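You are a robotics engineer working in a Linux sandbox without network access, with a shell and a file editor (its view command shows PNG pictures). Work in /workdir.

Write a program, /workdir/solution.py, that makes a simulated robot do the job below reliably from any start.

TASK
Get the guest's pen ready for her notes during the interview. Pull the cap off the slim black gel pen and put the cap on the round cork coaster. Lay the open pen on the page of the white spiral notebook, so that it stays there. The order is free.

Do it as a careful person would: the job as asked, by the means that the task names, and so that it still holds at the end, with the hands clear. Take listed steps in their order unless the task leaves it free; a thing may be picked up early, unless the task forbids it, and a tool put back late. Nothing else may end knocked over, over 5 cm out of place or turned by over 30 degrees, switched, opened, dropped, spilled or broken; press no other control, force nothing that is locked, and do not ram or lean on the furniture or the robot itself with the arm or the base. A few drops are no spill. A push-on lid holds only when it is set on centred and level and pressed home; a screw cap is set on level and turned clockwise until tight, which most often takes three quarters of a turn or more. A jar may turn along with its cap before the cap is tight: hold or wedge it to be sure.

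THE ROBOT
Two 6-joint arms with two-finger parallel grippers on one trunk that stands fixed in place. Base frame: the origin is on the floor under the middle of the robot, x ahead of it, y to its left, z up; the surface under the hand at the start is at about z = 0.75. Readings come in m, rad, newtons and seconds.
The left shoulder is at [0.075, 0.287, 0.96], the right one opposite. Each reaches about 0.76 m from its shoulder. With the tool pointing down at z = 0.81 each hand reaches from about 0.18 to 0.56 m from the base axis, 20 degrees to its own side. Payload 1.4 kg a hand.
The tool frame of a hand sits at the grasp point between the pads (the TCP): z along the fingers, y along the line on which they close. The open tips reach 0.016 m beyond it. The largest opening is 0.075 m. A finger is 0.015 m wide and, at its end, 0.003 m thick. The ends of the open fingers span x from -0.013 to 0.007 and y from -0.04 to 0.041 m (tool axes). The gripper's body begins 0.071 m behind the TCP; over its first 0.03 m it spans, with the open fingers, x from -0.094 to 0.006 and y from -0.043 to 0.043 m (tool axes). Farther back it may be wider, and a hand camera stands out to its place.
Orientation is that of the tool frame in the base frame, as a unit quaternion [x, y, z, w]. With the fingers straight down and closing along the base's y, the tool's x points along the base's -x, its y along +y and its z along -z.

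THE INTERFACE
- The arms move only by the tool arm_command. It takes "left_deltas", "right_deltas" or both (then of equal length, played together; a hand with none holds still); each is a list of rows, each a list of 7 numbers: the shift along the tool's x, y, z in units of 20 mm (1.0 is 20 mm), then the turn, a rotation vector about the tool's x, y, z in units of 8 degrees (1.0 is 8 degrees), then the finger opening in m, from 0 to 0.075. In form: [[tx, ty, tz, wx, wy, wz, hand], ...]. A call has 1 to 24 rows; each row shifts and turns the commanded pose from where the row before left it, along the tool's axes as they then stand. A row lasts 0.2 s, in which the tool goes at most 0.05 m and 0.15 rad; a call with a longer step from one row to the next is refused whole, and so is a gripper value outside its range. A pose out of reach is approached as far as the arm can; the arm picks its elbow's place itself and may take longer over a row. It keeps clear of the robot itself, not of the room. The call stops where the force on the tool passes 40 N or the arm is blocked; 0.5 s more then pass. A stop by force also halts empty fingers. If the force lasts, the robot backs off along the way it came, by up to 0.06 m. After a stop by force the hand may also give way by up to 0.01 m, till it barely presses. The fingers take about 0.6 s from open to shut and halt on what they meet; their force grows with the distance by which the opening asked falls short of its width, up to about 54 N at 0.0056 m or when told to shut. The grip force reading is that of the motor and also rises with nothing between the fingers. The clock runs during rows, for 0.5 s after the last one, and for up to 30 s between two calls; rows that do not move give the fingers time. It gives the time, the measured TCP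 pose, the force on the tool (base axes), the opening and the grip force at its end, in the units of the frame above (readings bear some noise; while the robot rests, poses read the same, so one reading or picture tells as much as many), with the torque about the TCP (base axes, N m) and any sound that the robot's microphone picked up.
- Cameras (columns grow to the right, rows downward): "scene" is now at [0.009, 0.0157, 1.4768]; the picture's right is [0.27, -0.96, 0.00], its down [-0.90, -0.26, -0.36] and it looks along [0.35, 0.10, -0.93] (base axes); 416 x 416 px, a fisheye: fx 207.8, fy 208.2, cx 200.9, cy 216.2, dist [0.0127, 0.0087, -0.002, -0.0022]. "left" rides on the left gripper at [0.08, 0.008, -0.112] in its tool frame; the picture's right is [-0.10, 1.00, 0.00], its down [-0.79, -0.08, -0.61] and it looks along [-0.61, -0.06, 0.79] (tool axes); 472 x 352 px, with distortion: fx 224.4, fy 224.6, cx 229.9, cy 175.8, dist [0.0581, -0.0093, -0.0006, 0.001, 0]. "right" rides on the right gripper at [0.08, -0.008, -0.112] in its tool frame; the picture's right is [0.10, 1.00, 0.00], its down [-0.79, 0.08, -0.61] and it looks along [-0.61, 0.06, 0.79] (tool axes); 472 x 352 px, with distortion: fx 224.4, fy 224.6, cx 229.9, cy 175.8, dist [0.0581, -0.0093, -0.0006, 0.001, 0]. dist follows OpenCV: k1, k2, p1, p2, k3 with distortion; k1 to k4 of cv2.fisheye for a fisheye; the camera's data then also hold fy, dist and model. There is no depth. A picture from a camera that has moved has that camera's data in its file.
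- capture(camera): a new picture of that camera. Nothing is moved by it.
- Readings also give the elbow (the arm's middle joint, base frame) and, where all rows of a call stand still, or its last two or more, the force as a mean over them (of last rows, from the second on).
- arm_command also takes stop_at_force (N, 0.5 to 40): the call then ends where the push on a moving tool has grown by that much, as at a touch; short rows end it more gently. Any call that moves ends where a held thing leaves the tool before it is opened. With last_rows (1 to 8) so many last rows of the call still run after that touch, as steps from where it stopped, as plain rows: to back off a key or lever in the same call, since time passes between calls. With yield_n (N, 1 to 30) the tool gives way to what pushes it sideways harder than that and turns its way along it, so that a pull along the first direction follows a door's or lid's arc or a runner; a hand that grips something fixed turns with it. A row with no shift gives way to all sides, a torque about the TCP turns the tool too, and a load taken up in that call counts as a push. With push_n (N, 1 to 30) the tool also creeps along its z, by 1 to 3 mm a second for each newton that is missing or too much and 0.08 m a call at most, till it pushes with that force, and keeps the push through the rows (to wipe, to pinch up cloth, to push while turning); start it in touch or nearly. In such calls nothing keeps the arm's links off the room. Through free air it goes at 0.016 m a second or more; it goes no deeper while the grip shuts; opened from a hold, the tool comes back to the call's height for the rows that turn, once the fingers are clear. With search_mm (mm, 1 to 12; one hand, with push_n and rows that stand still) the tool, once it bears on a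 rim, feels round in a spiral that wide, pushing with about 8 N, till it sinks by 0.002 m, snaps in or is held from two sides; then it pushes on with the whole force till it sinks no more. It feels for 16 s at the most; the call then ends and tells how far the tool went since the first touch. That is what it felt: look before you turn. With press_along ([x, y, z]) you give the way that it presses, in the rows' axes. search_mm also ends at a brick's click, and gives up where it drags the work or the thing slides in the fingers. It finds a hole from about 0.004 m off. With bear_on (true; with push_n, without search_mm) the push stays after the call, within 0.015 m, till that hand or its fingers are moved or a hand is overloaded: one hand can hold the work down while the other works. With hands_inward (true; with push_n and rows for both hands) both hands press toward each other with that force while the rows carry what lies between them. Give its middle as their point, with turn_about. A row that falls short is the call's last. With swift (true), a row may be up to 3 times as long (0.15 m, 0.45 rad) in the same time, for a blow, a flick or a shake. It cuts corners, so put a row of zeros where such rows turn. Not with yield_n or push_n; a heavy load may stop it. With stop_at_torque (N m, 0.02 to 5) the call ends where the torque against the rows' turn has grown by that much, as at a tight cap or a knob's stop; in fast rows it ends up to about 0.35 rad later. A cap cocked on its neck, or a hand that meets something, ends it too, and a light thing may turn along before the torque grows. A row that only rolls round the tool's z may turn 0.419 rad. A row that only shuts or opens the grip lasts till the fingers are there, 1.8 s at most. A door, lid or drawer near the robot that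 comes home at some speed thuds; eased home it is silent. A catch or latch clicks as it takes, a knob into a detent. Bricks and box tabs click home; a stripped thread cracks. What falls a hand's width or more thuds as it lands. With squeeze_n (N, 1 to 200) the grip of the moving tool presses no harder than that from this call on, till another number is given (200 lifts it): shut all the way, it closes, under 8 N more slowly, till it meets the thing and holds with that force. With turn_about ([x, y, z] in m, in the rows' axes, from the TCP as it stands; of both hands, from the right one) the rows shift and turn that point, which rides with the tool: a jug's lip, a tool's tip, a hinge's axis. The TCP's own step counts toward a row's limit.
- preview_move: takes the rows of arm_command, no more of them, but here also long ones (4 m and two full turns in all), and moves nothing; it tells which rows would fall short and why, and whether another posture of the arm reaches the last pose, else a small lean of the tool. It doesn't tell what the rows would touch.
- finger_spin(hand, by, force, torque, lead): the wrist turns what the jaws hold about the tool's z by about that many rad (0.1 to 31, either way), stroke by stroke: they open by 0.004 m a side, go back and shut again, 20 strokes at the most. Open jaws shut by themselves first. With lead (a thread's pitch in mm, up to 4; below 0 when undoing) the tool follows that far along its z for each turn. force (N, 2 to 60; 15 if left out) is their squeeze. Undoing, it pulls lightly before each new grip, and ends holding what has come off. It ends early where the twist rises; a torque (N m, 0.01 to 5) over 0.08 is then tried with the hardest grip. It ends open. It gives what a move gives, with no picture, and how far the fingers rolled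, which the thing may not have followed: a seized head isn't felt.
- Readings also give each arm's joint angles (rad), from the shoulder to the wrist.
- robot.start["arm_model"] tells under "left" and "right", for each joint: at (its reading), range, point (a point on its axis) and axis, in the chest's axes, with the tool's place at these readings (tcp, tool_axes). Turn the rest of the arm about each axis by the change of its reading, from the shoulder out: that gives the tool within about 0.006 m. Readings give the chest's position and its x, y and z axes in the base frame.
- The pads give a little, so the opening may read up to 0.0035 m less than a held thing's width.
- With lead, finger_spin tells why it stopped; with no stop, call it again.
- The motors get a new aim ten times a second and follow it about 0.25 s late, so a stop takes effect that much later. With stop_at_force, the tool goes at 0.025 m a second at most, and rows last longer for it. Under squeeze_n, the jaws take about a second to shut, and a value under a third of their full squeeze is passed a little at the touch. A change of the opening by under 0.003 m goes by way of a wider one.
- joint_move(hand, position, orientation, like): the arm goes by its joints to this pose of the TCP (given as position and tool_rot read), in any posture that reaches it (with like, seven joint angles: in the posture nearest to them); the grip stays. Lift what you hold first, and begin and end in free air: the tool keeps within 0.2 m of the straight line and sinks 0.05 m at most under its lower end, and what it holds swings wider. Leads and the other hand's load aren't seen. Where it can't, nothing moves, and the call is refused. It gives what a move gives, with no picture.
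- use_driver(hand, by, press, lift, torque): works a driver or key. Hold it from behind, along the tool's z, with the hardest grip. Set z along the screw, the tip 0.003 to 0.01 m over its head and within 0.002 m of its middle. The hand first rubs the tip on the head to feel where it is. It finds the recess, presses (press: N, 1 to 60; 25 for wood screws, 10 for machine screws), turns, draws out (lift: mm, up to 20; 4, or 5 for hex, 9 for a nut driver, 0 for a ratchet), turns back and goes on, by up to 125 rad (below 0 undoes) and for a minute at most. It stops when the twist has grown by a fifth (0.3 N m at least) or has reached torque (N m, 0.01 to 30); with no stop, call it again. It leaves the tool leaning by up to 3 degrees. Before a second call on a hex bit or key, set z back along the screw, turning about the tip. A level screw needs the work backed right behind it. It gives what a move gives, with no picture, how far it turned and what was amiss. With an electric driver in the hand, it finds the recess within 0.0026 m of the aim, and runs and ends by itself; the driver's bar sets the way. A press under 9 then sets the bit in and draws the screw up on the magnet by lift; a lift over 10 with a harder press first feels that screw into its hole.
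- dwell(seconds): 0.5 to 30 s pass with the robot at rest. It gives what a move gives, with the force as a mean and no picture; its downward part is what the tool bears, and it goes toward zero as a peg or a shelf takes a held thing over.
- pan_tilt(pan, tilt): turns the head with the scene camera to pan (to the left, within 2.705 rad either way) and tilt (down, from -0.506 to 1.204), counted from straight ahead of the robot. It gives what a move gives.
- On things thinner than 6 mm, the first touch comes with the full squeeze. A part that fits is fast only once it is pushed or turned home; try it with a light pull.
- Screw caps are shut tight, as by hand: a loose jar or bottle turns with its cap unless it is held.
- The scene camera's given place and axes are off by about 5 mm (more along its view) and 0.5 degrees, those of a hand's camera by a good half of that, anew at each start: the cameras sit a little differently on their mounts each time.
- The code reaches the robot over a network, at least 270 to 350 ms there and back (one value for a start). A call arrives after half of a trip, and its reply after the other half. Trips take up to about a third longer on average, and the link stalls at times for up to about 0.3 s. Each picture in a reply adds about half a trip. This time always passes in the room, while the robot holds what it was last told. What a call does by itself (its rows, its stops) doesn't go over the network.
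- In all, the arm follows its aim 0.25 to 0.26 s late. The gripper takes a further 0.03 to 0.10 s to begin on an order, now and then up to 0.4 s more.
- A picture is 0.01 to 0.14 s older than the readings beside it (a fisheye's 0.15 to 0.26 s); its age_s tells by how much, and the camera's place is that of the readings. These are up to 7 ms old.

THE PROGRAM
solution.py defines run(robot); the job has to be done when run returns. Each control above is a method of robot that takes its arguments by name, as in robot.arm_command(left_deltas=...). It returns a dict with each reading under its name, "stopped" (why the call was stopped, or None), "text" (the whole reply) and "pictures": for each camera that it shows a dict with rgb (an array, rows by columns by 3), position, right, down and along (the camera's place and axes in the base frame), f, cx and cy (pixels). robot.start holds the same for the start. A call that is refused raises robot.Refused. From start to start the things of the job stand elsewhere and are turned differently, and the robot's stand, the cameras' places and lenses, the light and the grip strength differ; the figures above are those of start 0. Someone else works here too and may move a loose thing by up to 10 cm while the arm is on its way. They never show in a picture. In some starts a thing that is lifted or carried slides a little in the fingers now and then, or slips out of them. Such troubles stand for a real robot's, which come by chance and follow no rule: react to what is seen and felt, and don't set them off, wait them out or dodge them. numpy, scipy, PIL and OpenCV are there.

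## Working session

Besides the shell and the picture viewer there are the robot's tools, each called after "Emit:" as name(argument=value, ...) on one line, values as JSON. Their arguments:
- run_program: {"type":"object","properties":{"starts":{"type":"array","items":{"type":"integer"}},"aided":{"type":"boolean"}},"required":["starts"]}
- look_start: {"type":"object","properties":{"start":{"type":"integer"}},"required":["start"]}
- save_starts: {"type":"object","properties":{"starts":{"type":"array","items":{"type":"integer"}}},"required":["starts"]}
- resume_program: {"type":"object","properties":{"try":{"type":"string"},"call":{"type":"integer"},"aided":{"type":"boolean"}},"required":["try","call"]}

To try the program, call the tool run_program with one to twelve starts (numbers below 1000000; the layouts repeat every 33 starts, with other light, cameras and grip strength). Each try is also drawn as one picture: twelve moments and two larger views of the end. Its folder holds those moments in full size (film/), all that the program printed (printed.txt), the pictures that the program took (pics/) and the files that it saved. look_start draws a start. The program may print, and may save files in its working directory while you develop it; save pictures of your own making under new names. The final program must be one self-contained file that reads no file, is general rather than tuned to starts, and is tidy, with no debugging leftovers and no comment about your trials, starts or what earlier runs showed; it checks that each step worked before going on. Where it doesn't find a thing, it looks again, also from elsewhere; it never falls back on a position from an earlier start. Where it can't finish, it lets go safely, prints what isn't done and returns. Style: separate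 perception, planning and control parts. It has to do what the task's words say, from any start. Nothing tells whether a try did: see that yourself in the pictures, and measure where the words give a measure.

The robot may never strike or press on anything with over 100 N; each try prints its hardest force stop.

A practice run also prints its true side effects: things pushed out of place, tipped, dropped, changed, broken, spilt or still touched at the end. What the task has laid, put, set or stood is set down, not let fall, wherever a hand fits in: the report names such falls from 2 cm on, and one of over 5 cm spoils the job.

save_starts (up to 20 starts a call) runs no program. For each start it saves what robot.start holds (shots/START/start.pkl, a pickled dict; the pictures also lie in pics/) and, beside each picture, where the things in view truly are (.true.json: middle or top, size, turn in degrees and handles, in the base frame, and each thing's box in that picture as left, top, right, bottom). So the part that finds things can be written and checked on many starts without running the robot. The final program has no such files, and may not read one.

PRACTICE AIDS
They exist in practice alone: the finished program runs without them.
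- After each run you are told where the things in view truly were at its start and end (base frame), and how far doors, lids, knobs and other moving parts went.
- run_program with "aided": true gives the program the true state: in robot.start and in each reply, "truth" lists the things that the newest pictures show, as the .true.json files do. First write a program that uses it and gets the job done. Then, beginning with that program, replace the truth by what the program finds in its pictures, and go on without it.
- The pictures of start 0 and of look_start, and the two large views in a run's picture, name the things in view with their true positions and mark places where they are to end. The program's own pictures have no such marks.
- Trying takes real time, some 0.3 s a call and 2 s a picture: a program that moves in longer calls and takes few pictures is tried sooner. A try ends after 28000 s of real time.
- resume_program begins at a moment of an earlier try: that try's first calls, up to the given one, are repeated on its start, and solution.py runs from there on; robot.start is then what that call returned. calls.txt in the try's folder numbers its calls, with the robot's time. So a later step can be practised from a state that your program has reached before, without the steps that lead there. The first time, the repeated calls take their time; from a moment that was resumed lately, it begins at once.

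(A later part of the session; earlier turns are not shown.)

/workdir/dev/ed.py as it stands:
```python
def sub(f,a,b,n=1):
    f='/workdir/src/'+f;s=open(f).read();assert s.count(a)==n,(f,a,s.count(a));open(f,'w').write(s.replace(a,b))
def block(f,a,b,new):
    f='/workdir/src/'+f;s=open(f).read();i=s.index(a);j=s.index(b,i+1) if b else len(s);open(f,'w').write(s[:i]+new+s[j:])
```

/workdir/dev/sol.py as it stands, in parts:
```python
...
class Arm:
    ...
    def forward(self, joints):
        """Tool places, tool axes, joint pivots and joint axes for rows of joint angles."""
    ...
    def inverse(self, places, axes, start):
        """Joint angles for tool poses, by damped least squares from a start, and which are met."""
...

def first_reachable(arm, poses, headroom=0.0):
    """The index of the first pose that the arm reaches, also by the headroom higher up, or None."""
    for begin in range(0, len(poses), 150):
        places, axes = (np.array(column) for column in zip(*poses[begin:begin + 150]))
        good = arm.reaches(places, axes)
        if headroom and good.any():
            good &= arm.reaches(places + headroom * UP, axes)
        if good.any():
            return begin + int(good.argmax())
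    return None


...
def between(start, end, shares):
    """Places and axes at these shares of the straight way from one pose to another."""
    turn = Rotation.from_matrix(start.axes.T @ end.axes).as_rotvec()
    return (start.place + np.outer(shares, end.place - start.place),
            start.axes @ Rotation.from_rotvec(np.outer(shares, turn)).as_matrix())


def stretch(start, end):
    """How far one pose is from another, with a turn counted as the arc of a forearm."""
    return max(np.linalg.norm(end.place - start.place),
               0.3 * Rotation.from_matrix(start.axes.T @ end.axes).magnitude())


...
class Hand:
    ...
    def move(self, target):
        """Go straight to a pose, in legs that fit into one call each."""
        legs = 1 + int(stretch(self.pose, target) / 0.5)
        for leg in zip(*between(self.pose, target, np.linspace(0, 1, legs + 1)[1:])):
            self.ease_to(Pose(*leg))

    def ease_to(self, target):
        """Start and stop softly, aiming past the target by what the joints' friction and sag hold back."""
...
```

```bash
cd /workdir; cat src/d_ctl.py; cat dev/spin.py | head -80; cat dev/build.sh; cat dev/ed.py
```

```text
# ======================================================================================
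# Control
# ======================================================================================

class Setback(Exception):
    """A step did not work; it may when it is tried again."""


class OutOfReach(Setback):
    """An arm did not get to where it was sent."""


class Stuck(Exception):
    """A part of the job cannot be done."""


def between(start, end, shares):
    """Places and axes at these shares of the straight way from one pose to another."""
    turn = Rotation.from_matrix(start.axes.T @ end.axes).as_rotvec()
    return (start.place + np.outer(shares, end.place - start.place),
            start.axes @ Rotation.from_rotvec(np.outer(shares, turn)).as_matrix())


def stretch(start, end):
    """How far one pose is from another, with a turn counted as the arc of a forearm."""
    return max(np.linalg.norm(end.place - start.place),
               0.3 * Rotation.from_matrix(start.axes.T @ end.axes).magnitude())


class Body:
    """The robot, its newest readings and its two hands."""

    def __init__(self, robot):
        self.robot = robot
        self.reading = robot.start
        self.heard_pop = False
        self.left, self.right = Hand(self, 'left'), Hand(self, 'right')

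    def call(self, control, **arguments):
        """Use one of the robot's controls; tells why it was stopped, if it was."""
        try:
            self.reading = getattr(self.robot, control)(**arguments)
        except self.robot.Refused as refusal:
            raise Setback(f'the robot refused: {refusal}') from refusal
        self.heard_pop |= any('heard' in line and 'pop' in line for line in self.reading['text'].splitlines())
        return self.reading['stopped']

    def capture(self, camera):
        return Picture(self.robot.capture(camera=camera)['pictures'][camera])

    def look(self):
        picture = self.capture('scene')
        for hand in (self.left, self.right):
            for points in hand.arm.bodies(hand.joints, hand.gap):
                picture.hide(points)
        return picture


class Hand:
    """One arm with its gripper and camera.

    What it holds has the shape `thing` and the axis `load`, in tool axes.
    """

    FRICTION = np.array([0.0035, 0.012, 0.009, 0.005, 0.006, 0.006])
    EMPTY_GAP = 0.005

    def __init__(self, body, side):
        self.body, self.side = body, side
        self.arm = Arm(body.reading, side)
        self.aim = self.came_from = self.pose
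        self.opening = min(self.gap, 0.075)
        self.sag = np.zeros(6)
        self.thing = self.load = self.last_eye = None

    @property
    def other(self):
        return self.body.left if self is self.body.right else self.body.right

    @property
    def pose(self):
        reading = self.body.reading
        return Pose(np.array(reading[self.side + '_position']),
                    Rotation.from_quat(reading[self.side + '_tool_rot']).as_matrix())

    @property
    def joints(self):
        return np.array(self.body.reading[self.side + '_joint angles'])[self.arm.used]

    @property
    def gap(self):
        return self.body.reading[self.side + '_finger_gap']

    @property
    def tip_height(self):
        return self.pose.place[2] + (np.vstack(hand_parts(self.gap)[:2]) @ self.pose.axes[2]).min()

    @property
    def lost_load(self):
        return self.thing is not None and self.gap < self.EMPTY_GAP

    def trail(self):
        """Where a lost load may have fallen: rods along the hand's last move, from its end backwards."""
        count = 1 + round(np.linalg.norm(self.pose.place - self.came_from.place) / 0.1)
        poses = zip(*between(self.pose, self.came_from, np.linspace(0, 1, count)))
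        return [Pose(*pose).to_base(self.load) for pose in poses]

    def look(self):
        picture, pose = self.body.capture(self.side), self.pose
        for part in hand_parts(self.gap)[:3]:
            picture.hide(pose.place + part @ pose.axes.T)
        self.last_eye = picture.place
        return picture

    def play(self, aim, shares):
        """Take the commanded pose to a new aim, one row for each share of the way."""
        places, axes = between(self.aim, aim, np.r_[0, shares])
        shifts = np.einsum('ni,nij->nj', np.diff(places, axis=0), axes[:-1])
        turns = Rotation.from_matrix(axes[:-1].transpose(0, 2, 1) @ axes[1:]).as_rotvec(degrees=True)
        rows = np.column_stack([shifts / 0.02, turns / 8, np.full(len(shifts), self.opening)])
        self.came_from, self.other.came_from = self.pose, self.other.pose
        stopped = self.body.call('arm_command', **{self.side + '_deltas': rows.tolist()})
        fell_short = f'{self.side} hand out of reach' in self.body.reading['text']
        self.aim = self.pose if stopped or fell_short else aim
        for hand in (self, self.other):
            if hand.lost_load:
                raise Setback(f'the {hand.side} hand lost its hold')
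        if stopped:
            raise Setback(f'the {self.side} arm was stopped: {stopped}')
        if fell_short:
            raise OutOfReach(f'the {self.side} arm fell short of its aim')

    def move(self, target):
        """Go straight to a pose, in legs that fit into one call each."""
        legs = 1 + int(stretch(self.pose, target) / 0.5)
        for leg in zip(*between(self.pose, target, np.linspace(0, 1, legs + 1)[1:])):
            self.ease_to(Pose(*leg))

    def ease_to(self, target):
        """Start and stop softly, aiming past the target by what the joints' friction and sag hold back."""
        path, _ = self.arm.inverse(*between(self.pose, target, np.linspace(0, 1, 6)), self.joints)
        sense = np.zeros(6)
        for step in np.diff(path, axis=0):
            sense = np.clip(sense + step / 0.0015, -1, 1)
        places, axes, _, _ = self.arm.forward(path[-1:] + self.sag + self.FRICTION * sense)
        aim = Pose(places[0], axes[0])
        length = stretch(self.aim, aim)
        rows = int(np.clip(np.ceil(max(length / 0.019, np.sqrt(length / 0.001))), 3, 23))
        self.play(aim, np.r_[(1 - np.cos(np.linspace(0, np.pi, rows + 1)[1:])) / 2, 1])
        reached, _ = self.arm.inverse(self.pose.place[None], self.pose.axes[None], self.joints)
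        self.sag += 0.25 * np.clip(path[-1] - reached[0], -0.01, 0.01) * (np.abs(sense) > 0.99)

    def touch_down(self, height, press):
        """Sink in short steps till the hand stops following, which is expected at about this height.

        Friction alone holds the hand back by up to 13 mm. The aim is left below it by the press.
        """
        step = 0.004
        heights = [self.pose.place[2]]
        while heights[-1] > height - 0.03:
            self.play(self.aim.shifted(-step * UP), [1, 1])
            heights.append(self.pose.place[2])
            lag = heights[-1] - self.aim.place[2]
            stalled = len(heights) > 2 and heights[-3] - heights[-1] < 0.5 * step
            if lag > (0.0155 if stalled else 0.024):
                self.play(self.aim.shifted((lag - press) * UP), [0.5, 1])
                return
        raise Setback(f'the {self.side} hand met nothing where the surface should be')

    def open_to(self, opening, rows=3):
        self.opening = opening
        self.play(self.aim, np.ones(rows))

    def grip(self, thing, load):
        """Shut on a rod, given in tool axes, and check that something as thin is held."""
        self.open_to(0.0, rows=4)
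        if not self.EMPTY_GAP < self.gap < 0.018:
            self.open_to(0.035)
            raise Setback(f'the {self.side} hand missed its grip')
        self.thing, self.load = thing, load

    def release(self):
        """Let go gently: the barely open fingers keep the rod from rolling off before they part."""
        self.thing = self.load = None
        self.open_to(self.gap + 0.005, rows=6)
        self.open_to(0.03, rows=4)

    def back_off(self):
        """Draw back along the fingers, if the hand is down among the things."""
        pose = self.pose
        if self.thing is None and self.opening < 0.03:
            self.open_to(0.03)
        if pose.place[2] < CARRY_Z + 0.05:
            self.move(pose.shifted(0.015 * UP - 0.055 * pose.axes[:, 2]))

    def bearing(self, point):
        return self.arm.inward * heading_of(point - self.arm.foot)

    def go_high(self, bearing, radius=0.3):
        """Rise clear of everything, then swing to a bearing."""
        self.back_off()
        place = self.pose.place
        if place[2] < 1.01:
            radius_now = np.linalg.norm((place - self.arm.foot)[:2])
            self.move(plan_high(self.arm, self.bearing(place), min(radius_now, 0.4)))
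        self.move(plan_high(self.arm, bearing, radius))

    def park(self):
        """If the hand is empty, take it out of the other hand's way and of the scene camera's view."""
        if self.thing is None and (self.bearing(self.pose.place) > -35 or self.pose.place[2] < 1.01):
            self.go_high(-40)

    def travel(self, target):
        """Go to a pose over the table, by way of a high one unless it is near."""
        if np.linalg.norm(target.place - self.pose.place) > 0.25:
            self.go_high(self.bearing(target.place), 0.34)
        self.move(target)


import sys; sys.path.insert(0,'/workdir/dev')
import numpy as np, harness
from scipy.spatial.transform import Rotation as R
S=harness.S
def main(robot):
    job=S.Job(robot);job.survey();out=[]
    for i in range(7):
        try:
            job.take_stock();h,rod=job.search(job.right,S.CAPPED_PEN)
            T=robot.T;t=np.array(T['pen cap']['centre'])-T['gel pen']['centre'];out.append('%.0f/%.0f'%(S.heading_of(rod.way),S.heading_of(t)))
            if i==6: break
            job.pick(h,S.CAPPED_PEN,rod,.07,S.plan_pick(h.arm,rod,.07,True))
            P=h.pose;face=S.heading_of(-P.axes[:,0])+50
            tg=S.pose_with(np.array([.44,job.places[S.OPEN_PEN].middle[1]-.235,.756]),R.from_euler('z',50,degrees=True).as_matrix()@P.axes)
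            h.move(tg.shifted(.035*S.UP));h.move(tg.shifted(.016*S.UP));h.touch_down(tg.place[2],.003)
            job.trails[S.CAPPED_PEN]=[h.pose.to_base(h.load)];h.release();h.back_off()
        except (S.Setback,S.Stuck,TypeError) as x:
            out.append(str(x)[:40])
            if job.right.thing and not job.right.lost_load: job.trails[S.CAPPED_PEN]=job.right.trail();job.right.release()
    print(out)
def run(robot): harness.go(robot,main=main)
cd /workdir/src; cat [a-e]_*.py > /workdir/dev/sol.py
def sub(f,a,b,n=1):
    f='/workdir/src/'+f;s=open(f).read();assert s.count(a)==n,(f,a,s.count(a));open(f,'w').write(s.replace(a,b))
def block(f,a,b,new):
    f='/workdir/src/'+f;s=open(f).read();i=s.index(a);j=s.index(b,i+1) if b else len(s);open(f,'w').write(s[:i]+new+s[j:])
```

```bash
cd /workdir; cat src/e_job.py
```

```text
# ======================================================================================
# The job
# ======================================================================================

class Job:
    """The steps of the job. Each checks its outcome and is taken up again after a setback."""

    TRIES = 12
    # The merit that a sighting needs: by itself, to be worth a closer look, and where the rod is expected.
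    SURE, LIKELY, EXPECTED = 0.56, 0.47, 0.38
    GOALS = {CAP: 'put the cap on the coaster', OPEN_PEN: 'lay the open pen on the page'}

    def __init__(self, robot):
        self.body = Body(robot)
        self.left, self.right = self.hands = self.body.left, self.body.right
        self.capped = True
        self.places = {}
        self.bench = None
        self.trails = {}
        self.laid = set()
        self.done = set()
        self.given_up = set()
        # The loose cap's open end gives no hold and may pass for the closed one: each try takes it elsewhere.
        self.cap_stations = itertools.cycle((0.128, 0.132, 0.116))
        # Each try shows the held pen to the left hand against another background.
        self.meeting_shifts = itertools.cycle(((0.0, 0.0, 0.0), (-0.03, 0.0, 0.0), (0.0, 0.03, 0.0)))

    # ----- Looking -----

    def survey(self):
        """With both arms aside, find the page and the coaster; the head turns on if one is not in view."""
        self.right.park()
        self.left.park()
        for pan, tilt in ((-0.2, 1.0), (0.3, 0.85), (-0.7, 0.85), (0.0, 1.2)):
            self.body.call('pan_tilt', pan=pan, tilt=tilt)
            self.body.call('dwell', seconds=1.0)
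            picture, middle = self.body.look(), 0.55 * way_of(np.degrees(pan) / 2)
            page, coaster = find_page(picture, middle, 0.38, 0.5), find_coaster(picture, middle, 0.5, 0.4)
            if page and coaster:
                self.places = {OPEN_PEN: page, CAP: coaster}
                return picture
        raise Stuck('the notebook or the coaster is not to be seen')

    def lying(self, shape, rod):
        """The rod brought down onto whatever is below it."""
        middle = rod.at(middle_of(shape))
        floor = max([TABLE_Z] + [place.middle[2] for place in self.places.values() if place.margin(middle) > 0])
        return rod.laid(middle_of(shape), floor)

    def spot(self, hand, shape, guess, reach, spread, **options):
        """Look for a rod with a hand's camera. The pen's rubber grip must not pass for the cap."""
        picture = hand.look()
        if shape == CAP and OPEN_PEN in self.trails:
            rubber = self.lying(OPEN_PEN, self.trails[OPEN_PEN][0]).at(ends_of([RUBBER]))
            picture.hide(np.vstack([end + corners((-0.025, 0.025), (-0.025, 0.025), (0,)) for end in rubber]))
        rod, merit = find_rod(picture, shape, guess, reach, spread, **options)
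        if shape == CAPPED_PEN and spread > 90:
            rod = right_way_round(picture, rod, self.trails[shape][0].way if shape in self.trails else np.zeros(3))
        return Sighting(rod, merit)

    def inspect(self, hand, shape, guess, expected=False):
        """Look round a guess from close above; what shows off to a side is looked at again squarely."""
        station = middle_of(shape)
        for reach in (0.06 if expected else 0.12, 0.05):
            guess = self.lying(shape, guess)
            view = plan_view(hand.arm, guess.at(station), guess.way, 0.095 if shape == CAP else 0.125)
            if view is None:
                return None
            hand.back_off()
            hand.opening = 0.075
            try:
                hand.travel(view)
            except OutOfReach:
                return None
            rod, merit = self.spot(hand, shape, guess, reach, 40 if expected else 180)
            if (merit > (self.EXPECTED if expected else self.SURE)
                    and np.linalg.norm(rod.at(station) - guess.at(station)) < 0.04):
                self.trails[shape] = [rod]
                return rod
            if merit < self.LIKELY:
                return None
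            guess, expected = rod, False
        return None

    def guesses(self, hand, shape):
        """Where a rod may lie: on its trail, round that, then what shows from high up all over the table.

        The cap's clip keeps it from rolling far from its trail.
        """
        trail = self.trails.get(shape, [])
        yield from trail
        for last in trail[:1]:
            for heading in (180, 90, 0, -90):
                yield Rod(last.origin + 0.07 * way_of(heading), last.way)
        for bearing, radius in ((20, 0.33), (25, 0.42), (15, 0.22), (55, 0.3), (-15, 0.3)):
            hand.opening = 0.075
            hand.go_high(bearing, radius)
            way = way_of(hand.arm.inward * bearing)
            ahead = Rod(hand.arm.foot + (radius + 0.17 - middle_of(shape)) * way, way).laid(0, TABLE_Z)
            rod, merit = self.spot(hand, shape, ahead, 0.2, 180, doubts=(0.02, 0.06))
            near_trail = any(np.linalg.norm((rod.at(CAP_GRIP) - last.at(CAP_GRIP))[:2]) < 0.25 for last in trail)
            if (merit > self.SURE and near_trail) if shape == CAP else merit > self.LIKELY:
                yield rod

    def search(self, first_hand, shape):
        """Find a lying rod. Gives the hand that is over it, and the rod."""
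        for hand in (first_hand, first_hand.other):
            if hand.thing is None:
                hand.other.park()
                for guess in self.guesses(hand, shape):
                    rod = self.inspect(hand, shape, guess)
                    if rod:
                        return hand, rod
        raise Stuck('the cap is not to be found' if shape == CAP else 'the pen is not to be found')

    def follow(self, hand, shape, rod):
        """See a lying rod again as the hand closes in."""
        rod, merit = self.spot(hand, shape, rod, 0.02, 12, doubts=(0.004, 0.04))
        if merit < self.EXPECTED:
            raise Setback('it no longer lies where it was seen')
        return rod

    def place_now(self, hand, place):
        """Where the coaster or the page is seen while the hand is over it, or None."""
        if place is self.bench:
            return place
        if isinstance(place, Page):
            return find_page(self.body.look(), place.middle, 0.16, 0.2)
        return (find_coaster(hand.look(), place.middle, 0.13, 0.12)
                or find_coaster(self.body.look(), place.middle, 0.15, 0.2))

    def lies_in_place(self, hand, shape):
        """Whether the cap or the open pen, just let go, is seen within the rim of its place."""
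        rod = self.inspect(hand, shape, self.trails[shape][0], expected=True)
        if rod is None:
            hand, rod = self.search(hand, shape)
        place = self.places[shape]
        if shape == CAP:
            place = self.place_now(hand, place) or place
        return place.margin(rod.at(ends_of(shape))).min() > -0.003

    # ----- Handling -----

    def pick(self, hand, shape, rod, station, lean):
        """Close in on a lying rod by eye, grip it with the fingertips on the surface and lift it."""
        hand.opening = 0.04
        grasp = pick_pose(rod, station, lean)
        hand.move(grasp.shifted(0.05 * UP + 0.025 * square_to(UP, grasp.axes[:, 0])))
        rod = self.follow(hand, shape, rod)
        drift = np.zeros(3)
        for _ in range(3):
            for height in (0.03, 0.015):
                grasp = pick_pose(rod, station, lean).shifted(-drift)
                hand.move(grasp.shifted(height * UP))
                rod = self.follow(hand, shape, rod) if shape != CAP or height > 0.02 else rod
            hand.touch_down(grasp.place[2], press=0.012)
            drift = (drift + at_height(hand.pose.place - grasp.place, 0.0)) / 2
            # The cap is hard to see between the fingers, but the felt height sharpens its last sighting.
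            if shape == CAP:
                rod = rod.seen_on(hand.tip_height, station, hand.last_eye)
            seen = hand.pose.to_tool(rod if shape == CAP else self.follow(hand, shape, rod))
            off = seen.at(station) - GRIP_POINT
            if abs(off[1]) < 0.012 and abs(off @ seen.way) < (0.012 if shape == OPEN_PEN else 0.006):
                break
        else:
            raise Setback('the fingers keep coming down beside the grip')
        self.laid.discard(shape)
        hand.opening = 0.02
        hand.play(hand.aim.shifted(-0.012 * abs(grasp.axes[2, 1]) * UP), [0.5, 1, 1])
        way = square_to(np.array([0.0, 1.0, 0.0]), seen.way)
        try:
            hand.grip(shape, Rod(GRIP_POINT + (off @ way - station) * way, way))
        except Setback:
            self.free_from_edge(hand, shape, rod, station)
            raise
        hand.move(Pose(at_height(hand.pose.place, CARRY_Z + 0.006), grasp.axes))

    def free_from_edge(self, hand, shape, rod, station):
        """If a rod has rolled against the notebook, ease that a little away by parting the fingers beside it."""
        line = plan_nudge(self.places[OPEN_PEN], shape, rod, station)
        lean = line and plan_pick(hand.arm, line, 0, either_way=True)
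        if lean:
            target = pick_pose(line, 0, lean)
            hand.back_off()
            hand.opening = 0.0
            hand.move(target.shifted(0.03 * UP))
            hand.touch_down(target.place[2], press=0.0)
            for opening in (0.025, 0.05, 0.068):
                hand.open_to(opening)

    def hover(self, hand, place):
        """Carry the held rod over a place. Gives the pose that would lay it there, or None if there is none."""
        plan = plan_lay(hand.arm, hand.load, hand.thing, place)
        if plan is None:
            return None
        hand.move(plan[1].shifted(0.03 * UP))
        return plan[1]

    def lay(self, hand, place):
        """Set the held rod down on a place, after a look at where that is now. False if it is out of reach."""
        shape = hand.thing
        for _ in range(5):
            target = self.hover(hand, place)
            now = self.place_now(hand, place)
            if now is None:
                hand.move(hand.pose.shifted(0.01 * UP - 0.09 * way_of(WORK_HEADING)))
                now = self.place_now(hand, place)
                if now is None:
                    raise Setback('the place to lay it on is not to be seen')
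            elif np.linalg.norm(now.middle - place.middle) < 0.28 * place.margin(place.middle):
                break
            place = self.places[shape] = now
        else:
            raise Setback('the place to lay it on keeps moving')
        if target is None:
            return False
        hand.move(target.shifted(0.016 * UP))
        hand.touch_down(target.place[2], press=0.003)
        self.trails[shape] = [hand.pose.to_base(hand.load)]
        self.laid.add(shape)
        hand.release()
        hand.back_off()
        return True

    def hold_up(self, barrel_pitch):
        """Bring the capped pen to where the hands meet, level even if it has turned in the fingers."""
        right, lay = self.right, self.trails[CAPPED_PEN][0]
        lay = Rod(lay.origin + next(self.meeting_shifts), lay.way)
        for _ in range(2):
            meeting = plan_meeting(self.left.arm, right.arm, right.load, lay, barrel_pitch)
            if meeting is None:
                raise Stuck('the hands cannot meet at the pen')
            right.move(meeting)
            pen = right.pose.to_base(right.load)
            rod, merit = self.spot(right, CAPPED_PEN, pen, 0.015, 8, lying=False, doubts=(0.01, 0.15))
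            if merit < self.SURE or rod.way @ pen.way > np.cos(np.radians(6)):
                return
            right.load = right.pose.to_tool(rod)

    def take_barrel(self, pitch):
        """Guide the left hand by its camera round the pen that the right hand holds up, and grip."""
        left = self.left
        pen = self.right.pose.to_base(self.right.load)
        left.opening = 0.05
        for distance, reach, doubts in ((0.09, 0.045, (0.02, 0.15)), (0.055, 0.02, (0.006, 0.05))):
            left.travel(barrel_view(pen, distance))
            pen, merit = self.spot(left, CAPPED_PEN, pen, reach, 20, lying=False, doubts=doubts)
            if merit < self.LIKELY:
                raise Setback('the left hand does not see the held pen')
        for back in (0.035, 0.018):
            grasp = barrel_pose(pen, pitch)
            left.move(grasp.shifted(-back * grasp.axes[:, 2]))
            pen, merit = track_pen(left.look(), pen)
            if merit < self.EXPECTED:
                raise Setback('the held pen is not between the left fingers')
        grasp = barrel_pose(pen, pitch)
        left.move(grasp)
        left.grip(CAPPED_PEN, grasp.to_tool(pen))

    # ----- Steps -----

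    def fetch_by_cap(self):
        """Get the capped pen's cap into the right hand, first laying the pen where that is possible."""
        for _ in range(3):
            finder, rod = self.search(self.right, CAPPED_PEN)
            near_end = min(rod.at(ends_of(CAPPED_PEN)), key=np.linalg.norm)
            self.bench = self.bench or Disc(at_height(near_end, TABLE_Z), 0.12)
            for hand, station in ((self.right, CAP_GRIP), (self.right, BARREL.start), (self.left, BARREL.start)):
                lean = plan_pick(hand.arm, rod, station, either_way=station != CAP_GRIP)
                if lean:
                    break
            else:
                raise Stuck('the pen lies out of reach')
            self.pick(hand, CAPPED_PEN, self.hand_over_view(finder, hand, CAPPED_PEN, rod), station, lean)
            if station == CAP_GRIP:
                return
            self.set_aside(hand)
        raise Stuck('the pen cannot be laid so that its cap is within reach')

    def hand_over_view(self, finder, hand, shape, rod):
        """The rod as seen by the hand that is to take it, if the other one found it."""
        if hand is not finder:
            finder.park()
            rod = self.inspect(hand, shape, rod, expected=True)
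        if rod is None:
            raise Setback(f'the {hand.side} hand does not see what it is to take')
        return rod

    def set_aside(self, hand):
        """Free a hand: what it holds stays in the other hand, or goes onto the table where the pen lay."""
        if hand.thing is not None and hand.thing == hand.other.thing:
            hand.release()
        elif hand.thing is not None:
            hand.other.park()
            below = Disc(at_height(hand.pose.place, TABLE_Z), self.bench.radius)
            if not self.lay(hand, self.bench):
                self.bench = below
                self.lay(hand, below)

    def uncap(self):
        """Lift the pen by its cap, take its barrel with the other hand and pull the two apart."""
        left, right = self.left, self.right
        if not self.capped:
            return
        self.set_aside(left)
        left.park()
        if right.thing is not None and np.linalg.norm(right.load.at(CAP_GRIP) - GRIP_POINT) > 0.02:
            self.set_aside(right)
        if right.thing is None:
            self.fetch_by_cap()
        pitch = plan_barrel_pitch(left.arm, self.places[OPEN_PEN])
        self.hold_up(pitch)
        self.take_barrel(pitch)
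        span = np.linalg.norm(right.pose.place - left.pose.place)
        right.move(right.pose.shifted(0.055 * right.pose.to_base(right.load).way))
        if not self.body.heard_pop and np.linalg.norm(right.pose.place - left.pose.place) < span + 0.045:
            raise Setback('the cap did not come off')
        self.note_uncapped()

    def note_uncapped(self):
        self.capped = False
        for hand, part in ((self.left, OPEN_PEN), (self.right, CAP)):
            if hand.thing is not None:
                hand.thing = part

    def make_room(self):
        """Part the hands: the right goes aside and the left waits over the page."""
        left, right = self.left, self.right
        right.park()
        if right.thing is not None and np.linalg.norm(right.pose.place - left.pose.place) < 0.16:
            right.move(right.pose.shifted(0.07 * way_of(-100)))
        left.park()
        if left.thing is not None and self.hover(left, self.places[OPEN_PEN]) is None:
            left.back_off()

    def fetch(self, first_hand, shape):
        """Pick up the lying cap or open pen, with a hand that also reaches its place if there is one."""
        finder, rod = self.search(first_hand, shape)
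        station = next(self.cap_stations) if shape == CAP else PEN_GRIP
        usual = pick_pose(rod, station, (0, 28, 0)).to_tool(rod)
        able = [hand for hand in self.hands if plan_lay(hand.arm, usual, shape, self.places[shape])]
        if not able:
            raise Stuck('the place is out of reach')
        for hand in sorted((finder, finder.other), key=lambda hand: hand not in able):
            lean = plan_pick(hand.arm, rod, station, either_way=True)
            if lean:
                return self.pick(hand, shape, self.hand_over_view(finder, hand, shape, rod), station, lean)
        raise Stuck('it lies out of reach')

    def deliver(self, shape):
        """Lay the cap or the open pen on its place and see it lie there."""
        hand = self.right if shape == CAP else self.left
        for _ in range(4):
            hand = hand.other if hand.other.thing == shape else hand
            hand.other.park()
            if hand.thing == shape and not self.lay(hand, self.places[shape]):
                self.set_aside(hand)
            if shape in self.laid and self.lies_in_place(hand, shape):
                return
            self.fetch(hand, shape)
        raise Stuck('it does not stay in its place')

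    def deliver_both(self):
        """What is in a hand goes first. A part that cannot be done does not hold up the other."""
        held = [hand.thing for hand in (self.right, self.left) if hand.thing is not None]
        for shape in held + [OPEN_PEN, CAP]:
            if shape not in self.done | self.given_up:
                try:
                    self.deliver(shape)
                    self.done.add(shape)
                except Stuck as reason:
                    print(f'Cannot {self.GOALS[shape]}: {reason}.')
                    self.given_up.add(shape)
            for hand in self.hands:
                if hand.thing == shape:
                    self.set_aside(hand)

    def clear_hands(self):
        for hand in self.hands:
            self.set_aside(hand)
            hand.park()

    def take_stock(self):
        """Note whether the cap has been heard to come off, and where a hand has lost what it held."""
        if self.capped and self.body.heard_pop:
            self.note_uncapped()
        for hand in self.hands:
            if hand.lost_load:
                self.trails[hand.thing] = hand.trail()
                hand.thing = hand.load = None

    def persist(self, step):
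        for _ in range(self.TRIES):
            self.take_stock()
            try:
                return step()
            except Setback as setback:
                print(f'Setback: {setback}.')
        raise Stuck('too many tries failed')

    def do(self):
        for step in (self.survey, self.uncap, self.make_room):
            self.persist(step)
        for _ in range(3):
            self.persist(self.deliver_both)
            picture = self.persist(self.survey)
            self.done = {shape for shape in self.done if bears_something(picture, self.places[shape])}
            if self.done | self.given_up == set(self.GOALS):
                return

    def undone(self):
        steps = ['pull the cap off the pen'] if self.capped else []
        return steps + [goal for shape, goal in self.GOALS.items() if shape not in self.done]


def run(robot):
    job = Job(robot)
    try:
        job.do()
    except Stuck as reason:
        print(f'Giving up: {reason}.')
    try:
        job.persist(job.clear_hands)
    except Stuck as reason:
        print(f'The hands could not be cleared: {reason}.')
    print('Not done: ' + '; '.join(job.undone()) + '.' if job.undone() else 'Done.')
```

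```bash
cd /workdir/dev; cat > p40.py <<'E'
from ed import *
s=open('/workdir/src/d_ctl.py').read()
i=s.index('def between(');j=s.index('class Body:')
fn=s[i:j]
open('/workdir/src/d_ctl.py','w').write(s[:i]+s[j:])
sub('c_plan.py','def first_reachable(',fn+'''def plan_legs(arm, joints, start, target):
    """Poses, one call apart, on the straight way to a target. A wide turn goes the way round that the wrist can."""
    if stretch(start, target) < 0.5:
        return [target]
    shares = np.array([1, 2]) / 3
    places, axes = between(start, target, shares)
    goal, met = arm.inverse(target.place[None], target.axes[None], arm.rest)
    if met[0]:
        _, axes, _, _ = arm.forward(joints + np.outer(shares, goal[0] - joints))
    return [*map(Pose, places, axes), target]


def first_reachable(''')
block('d_ctl.py','    def move(self, target):','    def ease_to(','''    def move(self, target):
        for leg in plan_legs(self.arm, self.joints, self.pose, target):
            self.ease_to(leg)

''')
E
python p40.py; sh build.sh; cd /workdir; cp dev/spin.py solution.py; python -c "import ast;ast.parse(open('dev/sol.py').read())"; awk 'length>120' dev/sol.py; cat src/b_*.py
```

```text
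# ======================================================================================
# Perception
# ======================================================================================

class Picture:
    """A camera picture with its lens, its place and a mask of what the robot hides."""

    def __init__(self, data):
        self.rgb = np.asarray(data['rgb'], np.float32)
        self.tone = np.log(self.rgb.mean(axis=2) + 8.0)
        self.place = np.asarray(data['position'], float)
        self.axes = np.column_stack([data['right'], data['down'], data['along']]).astype(float)
        self.focal = np.array([data['f'], data.get('fy', data['f'])])
        self.centre = np.array([data['cx'], data['cy']])
        self.fisheye = data.get('model') == 'fisheye'
        self.dist = np.asarray(data.get('dist', np.zeros(5)), float)
        self.hidden = np.zeros(self.tone.shape, np.uint8)

    def project(self, points):
        x, y, z = np.moveaxis((points - self.place) @ self.axes, -1, 0)
        k = self.dist
        if self.fisheye:
            off = np.hypot(x, y) + 1e-9
            angle = np.arctan2(off, z)
            scale = angle * np.polyval([k[3], k[2], k[1], k[0], 1], angle ** 2) / off
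            u, v = x * scale, y * scale
        else:
            a, b = x / np.maximum(z, 0.005), y / np.maximum(z, 0.005)
            r2 = np.minimum(a * a + b * b, 4.0)
            scale = np.polyval([k[4], k[1], k[0], 1], r2) + 2 * (k[2] * b + k[3] * a)
            u, v = a * scale + k[3] * r2, b * scale + k[2] * r2
        return np.stack([u, v], axis=-1) * self.focal + self.centre

    def hide(self, points):
        """Mask the convex body that these points span."""
        hull = cv2.convexHull(np.round(self.project(points)).astype(np.int32))
        cv2.fillConvexPoly(self.hidden, hull, 1)
        cv2.polylines(self.hidden, [hull], True, 1, 5)

    def sample(self, layer, points):
        """Values of a layer at a 2-d array of points, and which of the points are in view."""
        pixels = self.project(points).astype(np.float32)
        values = cv2.remap(layer, pixels, None, cv2.INTER_LINEAR, borderMode=cv2.BORDER_REPLICATE)
        return values, cv2.remap(self.hidden, pixels, None, cv2.INTER_NEAREST, borderValue=1) == 0


def grid_points(middle, along, across, half_along, half_across, step):
    """A plane of points: columns run along, rows across, the middle is the middle one."""
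    cols, rows = (step * np.arange(-round(h / step), round(h / step) + 1) for h in (half_along, half_across))
    return middle + cols[None, :, None] * along + rows[:, None, None] * across


def cells(length, step):
    return max(1, round(length / step)) | 1


def shifted(layer, step, along, across=0.0):
    """What a layer holds at an offset from each cell."""
    return np.roll(layer, (-round(across / step), -round(along / step)), axis=(0, 1))


def pen_evidence(tone, seen, shape, step):
    """How well a pen that runs along the columns fits with its middle at each cell, up to 1.

    Each section has to stand out evenly from both its flanks, and the tone has to step
    the right way between light and dark sections.
    """
    middle = middle_of(shape)
    core = cv2.blur(tone, (cells(0.005, step),) * 2)
    left, right = (core - shifted(core, step, 0, side * 0.0095) for side in (1, -1))
    ridge = np.tanh(np.minimum(np.abs(left), np.abs(right)) / 0.2) * np.where(left * right > 0, 1, 0.25) * seen
    rise = np.tanh((shifted(core, step, 0.005) - shifted(core, step, -0.005)) / 0.4) * seen
    slack = np.ones((1, cells(0.008, step)))
    terms = [(middle_of([POINT]), cv2.dilate(ridge, slack))]
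    for before, section in zip(shape, shape[1:]):
        span = cells(section.end - section.start - 0.014, step)
        terms.append((middle_of([section]), cv2.blur(ridge - np.abs(rise), (span, 1))))
        if before.light != section.light:
            terms.append((section.start, cv2.dilate(rise if section.light else -rise, slack)))
    beyond = cv2.blur(ridge, (cells(0.012, step), 1))
    overrun = sum(shifted(beyond, step, side * (middle + 0.014)) for side in (1, -1)) / 2
    total = sum(shifted(layer * seen, step, station - middle) for station, layer in terms)
    in_view = sum(shifted(seen, step, station - middle) for station, _ in terms)
    level = np.where(seen, cv2.blur(core, (cells(0.02, step), 1)), np.nan)
    contrast = shifted(level, step, BARREL.start + 0.015 - middle) - shifted(level, step, BARREL.start - 0.015 - middle)
    return ((total - overrun) / np.maximum(0.7 * in_view + 0.3 * len(terms), 0.75 * len(terms))
            - np.fmax(0, 0.45 - contrast))


def cap_evidence(tone, seen, shape, step):
    """The same for the loose cap: a dark tube whose two rims both end with it.

    The rims have to be darker than the tube, unless it stands out starkly from what it lies on.
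    """
    half = (shape[0].end - shape[0].start) / 2
    fine = cv2.blur(tone, (cells(0.007, step), 1))
    seen = cv2.erode(seen.astype(np.uint8), np.ones((cells(0.005, step),) * 2))
    rims = []
    for side in (1, -1):
        outer, inner = (shifted(fine, step, 0, side * off) - fine for off in (0.006, -0.004))
        outer, inner = np.tanh(outer / 0.12), np.tanh((inner + 0.8 * np.maximum(outer - 0.35, 0)) / 0.12)
        rim = cv2.dilate(0.3 * outer + 0.7 * np.minimum(outer, inner), np.ones((cells(0.003, step), 1)))
        rims.append(shifted(rim * seen, step, 0, side * 0.005))
    both = np.minimum(*rims)
    beyond = cv2.blur(np.maximum(both, 0), (cells(0.015, step), 1))
    overrun = np.maximum(*(shifted(beyond, step, side * (half + 0.016)) for side in (1, -1)))
    band = cv2.blur(tone, (cells(0.003, step), cells(0.011, step)))
    ends = sum(shifted(cv2.dilate(np.tanh((shifted(band, step, side * 0.007) - band) / 0.2),
                                  np.ones((1, cells(0.007, step)))), step, side * (half - 0.002)) for side in (1, -1))
    paleness = np.maximum(band - np.percentile(tone[::4, ::4], 35) - 0.25, 0)
    border = cv2.blur(shifted(tone, step, 0, 0.011) - shifted(tone, step, 0, -0.011), (cells(0.06, step), 1))
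    return (cv2.blur(0.8 * both - 0.7 * paleness, (cells(2 * half, step), 1)) + 0.1 * ends
            - 0.5 * overrun - 0.6 * np.maximum(np.abs(border) - 0.35, 0))


def search_rod(picture, shape, middle, reach, normal, way, spread, count=1):
    """The likeliest rods in a plane within reach of a point, best first, as (evidence, rod)."""
    step, evidence_of = (0.001, cap_evidence) if shape == CAP else (max(0.0015, reach / 100), pen_evidence)
    half = (shape[-1].end - shape[0].start) / 2
    peaks = []
    for angle in np.arange(-spread, spread + 1, 4):
        along = Rotation.from_rotvec(np.radians(angle) * normal).apply(way)
        points = grid_points(middle, along, np.cross(normal, along), reach + half + 0.03, reach + 0.015, step)
        evidence = evidence_of(*picture.sample(picture.tone, points), shape, step)
        evidence[((points - middle) ** 2).sum(axis=2) > reach ** 2] = -1
        cell = np.unravel_index(evidence.argmax(), evidence.shape)
        peaks.append((float(evidence[cell]), Rod(points[cell] - middle_of(shape) * along, along)))
    best = []
    for evidence, rod in sorted(peaks, key=lambda peak: -peak[0]):
        if len(best) < count and all(np.linalg.norm(rod.origin - other.origin) > 0.012 for _, other in best):
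            best.append((evidence, rod))
    return best


def rod_surface(rod, eye, station, turn):
    """Points on the rod's skin; turn 0 faces the eye and a quarter turn is the outline."""
    across = unit(np.cross(rod.way, eye - rod.origin))
    station, turn = np.broadcast_arrays(station, turn)
    outward = np.cos(turn)[..., None] * np.cross(across, rod.way) + np.sin(turn)[..., None] * across
    return rod.at(station) + np.interp(station, *OUTLINE)[..., None] * outward


def rod_edges(picture, shape, rod, window):
    """Edges seen near the rod's outline and rings: stations, turns, sight plane normals, weights."""
    offsets = np.arange(-window, window, 0.0002)
    across = unit(np.cross(rod.way, picture.place - rod.origin))
    edges = []

    def probe(station, turn, line, search_way, edge_way, sign, weight):
        tone, seen = picture.sample(picture.tone, line[:, None] + offsets[:, None] * search_way)
        level = np.exp(tone).mean(axis=0)
        slope = gaussian_filter1d(level, 2.0, order=1, mode='nearest')
        strength = np.abs(slope) if sign == 0 else sign * slope
        peak = np.argmax(strength * (1 - 0.5 * (offsets / window) ** 2))
        if seen.all() and strength[peak] > 0:
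            ray = rod_surface(rod, picture.place, station, turn) + offsets[peak] * search_way - picture.place
            clarity = np.tanh(strength[peak] / level[peak] / 0.04)
            edges.append((station, turn, unit(np.cross(ray, edge_way)), weight * clarity))

    for section in shape:
        for station in np.arange(section.start + 0.007, section.end - 0.003, 0.005):
            for turn in (np.pi / 2, -np.pi / 2):
                line = rod_surface(rod, picture.place, station + np.linspace(-0.003, 0.003, 9), turn)
                probe(station, turn, line, across, rod.way, 0, 0.7 if section.light else 0.5)
    for before, after in zip(shape, shape[1:]):
        if before.light != after.light:
            line = rod_surface(rod, picture.place, after.start, np.linspace(-0.5, 0.5, 7))
            probe(after.start, 0.0, line, 2.5 * rod.way, across, 1 if after.light else -1, 2.5)
    return tuple(np.array(column) for column in zip(*edges))


def fit_rod(picture, shape, guess, start, normal, height_doubt, tilt_doubt):
    """Fit a rod's axis to its edges, from start on, near the plane of the guess: (support, rod)."""
    middle = middle_of(shape)
    axes = np.array([guess.way, np.cross(normal, guess.way), normal])
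    doubts = np.array([0.03, 0.03, height_doubt, 0.3, tilt_doubt])

    def rod_of(x):
        way = unit(guess.way + x[3:] @ axes[1:])
        return Rod(guess.at(middle) + x[:3] @ axes - middle * way, way)

    def pixels_off(x, stations, turns, normals, _):
        rays = unit(rod_surface(rod_of(x), picture.place, stations, turns) - picture.place)
        return (rays * normals).sum(axis=1) * picture.focal[0]

    def misfit(x, *edges):
        off = pixels_off(x, *edges)
        return np.r_[edges[3] * off / (1 + off ** 2) ** 0.3, x / doubts]

    x = np.r_[axes @ (start.at(middle) - guess.at(middle)), axes[1:] @ start.way].round(4)
    for window in (0.004, 0.003, 0.002):
        edges = rod_edges(picture, shape, rod_of(x), window)
        if not edges:
            return 0.0, start
        x = least_squares(misfit, x, x_scale=doubts, args=edges, ftol=1e-4).x
    return float(edges[3] ** 2 @ np.exp(-pixels_off(x, *edges) ** 2 / 2)), rod_of(x)


def fit_cap(picture, guess, either_way):
    """Shift and turn the cap till its tapered outline is darker inside than outside."""
    middle = guess.at(middle_of(CAP))
    shifts = grid_points(0, guess.way, np.cross(UP, guess.way), 0.012, 0.003, 0.0005).reshape(-1, 1, 3)
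    arc = np.linspace(-1, 1, 14)
    fits = []
    for turn in (-4, 0, 4, 176, 180, 184) if either_way else (-4, 0, 4):
        way = way_of(heading_of(guess.way) + turn)
        rod = Rod(middle - middle_of(CAP) * way, way)
        away = np.sign(way @ (middle - picture.place))
        lines = [(np.linspace(SHELL.start, SHELL.end, 22), side * np.pi / 2) for side in (1, -1)]
        lines += [(station, arc + np.pi * (side != away)) for station, side in zip(ends_of(CAP), (-1, 1))]
        outline = np.vstack([rod_surface(rod, picture.place, *line) for line in lines])
        outward = 0.0008 * unit(outline - rod.at((outline - rod.origin) @ way))
        outer, inner = (picture.sample(picture.tone, outline + shifts + side * outward)[0] for side in (1, -1))
        scores = np.tanh((outer - inner) / 0.15).mean(axis=1)
        fits.append(Sighting(Rod(rod.origin + shifts[scores.argmax(), 0], way), scores.max()))
    return max(fits, key=lambda fit: fit.merit).rod


def lack_of_contrast(picture, rod):
    """How far a supposed pen is from having all of its barrel clearly lighter than all of its rubber."""
    tones = []
    for section, share in ((BARREL, 20), (RUBBER, 80)):
        stations = np.linspace(section.start + 0.004, section.end - 0.004, 40)
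        tone, seen = picture.sample(picture.tone, rod_surface(rod, picture.place, stations[:, None], (-0.4, 0, 0.4)))
        if seen.all(axis=1).sum() < 4:
            return 0.0
        tones.append(np.percentile(np.median(tone, axis=1)[seen.all(axis=1)], share))
    return max(0.0, 0.35 - (tones[0] - tones[1]))


def find_rod(picture, shape, guess, reach, spread, lying=True, doubts=(0.006, 0.06)):
    """The best sighting of a rod within reach (m) and spread (degrees) of a guess; its merit goes up to 1.

    The doubts tell how far the rod may be out of the guess's plane, in metres and radians.
    """
    station = middle_of(shape)
    middle = guess.at(station)
    normal = square_to(guess.way, UP if lying else picture.place - middle)
    if shape == CAP:
        [(evidence, rod)] = search_rod(picture, shape, middle, reach, normal, guess.way, min(spread, 90))
        return Sighting(fit_cap(picture, rod, either_way=spread > 90), evidence + 0.12)
    skin = 0.004 * normal
    slack = max(0.012, 0.06 * (picture.place - middle) @ normal)
    fits = [fit_rod(picture, shape, guess, guess, normal, *doubts)]
    for height in (-slack, 0, slack):
        peaks = search_rod(picture, shape, middle + height * normal + skin, reach, normal, guess.way, spread, 3)
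        # A shadow beside the pen draws the best peak aside.
        for (_, rod), aside in zip(peaks[:1] * 2 + peaks, (0.004, -0.004, 0, 0, 0)):
            start = Rod(rod.origin - skin + aside * np.cross(normal, rod.way), rod.way)
            fits.append(fit_rod(picture, shape, Rod(start.origin - height * normal, rod.way), start, normal, *doubts))
    sightings = []
    for support, rod in fits:
        plane = square_to(rod.way, normal)
        [(evidence, _)] = search_rod(picture, shape, rod.at(station) + skin, 0.004, plane, rod.way, 0)
        sightings.append(Sighting(rod, 0.4 * evidence + support / 50 - lack_of_contrast(picture, rod)))
    return max(sightings, key=lambda sighting: sighting.merit)


def right_way_round(picture, pen, likely_way):
    """The capped pen as sighted or turned end for end, since its two dark sections look much alike.

    The rubber is a little lighter than the cap, and the metal point is lighter than its flanks.
    """
    def tone_at(points, share=50):
        tone, seen = picture.sample(picture.tone, points)
        return np.percentile(tone[seen], share) if seen.mean() > 0.3 else np.nan

    def cues(rod):
        rubber, point = (rod_surface(rod, picture.place, np.linspace(*stations, 12)[:, None], np.linspace(-0.6, 0.6, 5))
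                         for stations in ((0.02, 0.054), (0.004, 0.014)))
        aside = 0.007 * unit(np.cross(rod.way, picture.place - rod.origin))
        flank = np.maximum(tone_at(point + aside), tone_at(point - aside))
        return tone_at(rubber), np.tanh(np.fmax(tone_at(point, 75) - flank, 0) / 0.5)

    turned = Rod(pen.at(2 * middle_of([BARREL])), -pen.way)
    lighter, pointed = np.subtract(cues(pen), cues(turned))
    return pen if np.nansum([np.tanh(lighter / 0.15), 1.5 * pointed, 0.5 * pen.way @ likely_way]) >= 0 else turned


def track_pen(picture, pen):
    """Follow a pen that is seen nearly end-on, by the ring where its rubber meets the barrel.

    The ring is a narrow step from dark to light, with the light point before it and the dark cap behind.
    """
    step, reach = 0.0005, 0.018
    ring = rod_surface(pen, picture.place, BARREL.start, 0.0)
    ray = unit(ring - picture.place)
    along = square_to(ray, pen.way)
    points = grid_points(ring, along, np.cross(ray, along), reach + 0.032, reach + 0.01, step)
    tone, seen = picture.sample(picture.tone, points)
    core, fine = (cv2.blur(tone, (cells(0.004, step), cells(width, step))) for width in (0.008, 0.002))
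    light = np.minimum(shifted(core, step, 0.002), shifted(core, step, 0.006))
    dark = np.max([shifted(core, step, -back) for back in (0.0025, 0.008, 0.014)], axis=0)
    point = np.max([shifted(fine, step, -back) for back in np.linspace(0.018, 0.03, 7)], axis=0)
    cap = np.min([shifted(core, step, ahead) for ahead in np.linspace(0.008, 0.018, 6)], axis=0)
    flanks = sum(np.tanh(np.abs(shifted(fine, step, 0.003, side * 0.0035) - shifted(fine, step, 0.003, side * 0.0065))
                         / 0.4) for side in (1, -1))
    ends = np.tanh((point - dark) / 0.5) + np.tanh((light - cap) / 0.5)
    off = np.linalg.norm(points - ring, axis=2) / reach
    evidence = (0.7 * np.tanh(light - dark) + 0.15 * (flanks + ends) - 0.13 * off ** 2) * (seen & (off < 1))
    cell = np.unravel_index(evidence.argmax(), evidence.shape)
    return Sighting(Rod(pen.origin + points[cell] - ring, pen.way), float(evidence[cell]))


def table_view(picture, middle, half, step):
    """The picture laid flat on a level square: points, colours without cast, and what is in view."""
    points = grid_points(middle, way_of(0), way_of(90), half, half, step)
    logs = np.log(picture.rgb + 8.0)
    usable = (picture.rgb.min(axis=2) > 20) & (picture.rgb.max(axis=2) < 250)
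    cast = np.median((logs - logs.mean(axis=2, keepdims=True))[usable], axis=0) if usable.any() else 0
    colours, seen = picture.sample(cv2.GaussianBlur(logs - cast, (0, 0), 0.6), points)
    return points, colours, seen


def best_overlap(matches, seen, inside, surround):
    """Where an outline covers the most matching cells and the fewest others: (share, cell)."""
    good, bad = (matches & seen).astype(np.float32), (~matches & seen).astype(np.float32)
    inside, surround = inside.astype(np.float32), surround.astype(np.float32)
    score = (cv2.filter2D(good, -1, inside - surround, borderType=cv2.BORDER_CONSTANT)
             - cv2.filter2D(bad, -1, inside, borderType=cv2.BORDER_CONSTANT)) / inside.sum()
    cell = np.unravel_index(cv2.GaussianBlur(score, (0, 0), 2).argmax(), score.shape)
    return score[cell], cell


def cork_cells(colours):
    red, green, blue = np.moveaxis(cv2.blur(colours, (3, 3)), -1, 0)
    warmth = red - blue
    return (warmth > 0.25) & (red - green > 0.15 * warmth) & (red - green < 0.7 * warmth)


def find_coaster(picture, near, reach, least_share):
    """The cork-coloured disc within reach of a point, or None if less than a share of it shows."""
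    step = 0.002
    points, colours, seen = table_view(picture, at_height(near, COASTER_Z), reach + COASTER_RADIUS, step)
    margin = Disc(np.zeros(3), COASTER_RADIUS).margin(grid_points(0, way_of(0), way_of(90), 0.07, 0.07, step))
    share, cell = best_overlap(cork_cells(colours), seen, margin > 0, (margin < 0) & (margin > -0.02))
    return Disc(points[cell], COASTER_RADIUS) if share > least_share else None


def find_page(picture, near, reach, least_share):
    """The white rectangle of the page within reach of a point, or None if less than a share of it shows."""
    step = 0.004
    points, colours, seen = table_view(picture, at_height(near, PAGE_Z), reach + PAGE_HALF[0], step)
    if not seen.any():
        return None
    whiteness = np.exp(colours.min(axis=2))
    dark, bright = np.percentile(whiteness[seen], (30, 98))
    white = whiteness > dark + 0.65 * (bright - dark)
    offsets = grid_points(0, way_of(0), way_of(90), 0.21, 0.21, step)
    fits = []
    for heading in range(-90, 90, 3):
        margin = Page(np.zeros(3), heading).margin(offsets)
        fits.append((*best_overlap(white, seen, margin > 0, (margin < 0) & (margin > -0.025)), heading))
    share, cell, heading = max(fits)
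    return Page(points[cell], heading) if share > least_share else None


def bears_something(picture, place):
    """Whether something dark lies on the coaster or the page, well inside its rim."""
    points, colours, seen = table_view(picture, place.middle, 0.18, 0.002)
    tone = cv2.blur(colours[..., 0], (3, 3))[seen & (place.margin(points) > 0.014)]
    return tone.size > 0 and tone.min() < np.median(tone) - 0.35
```

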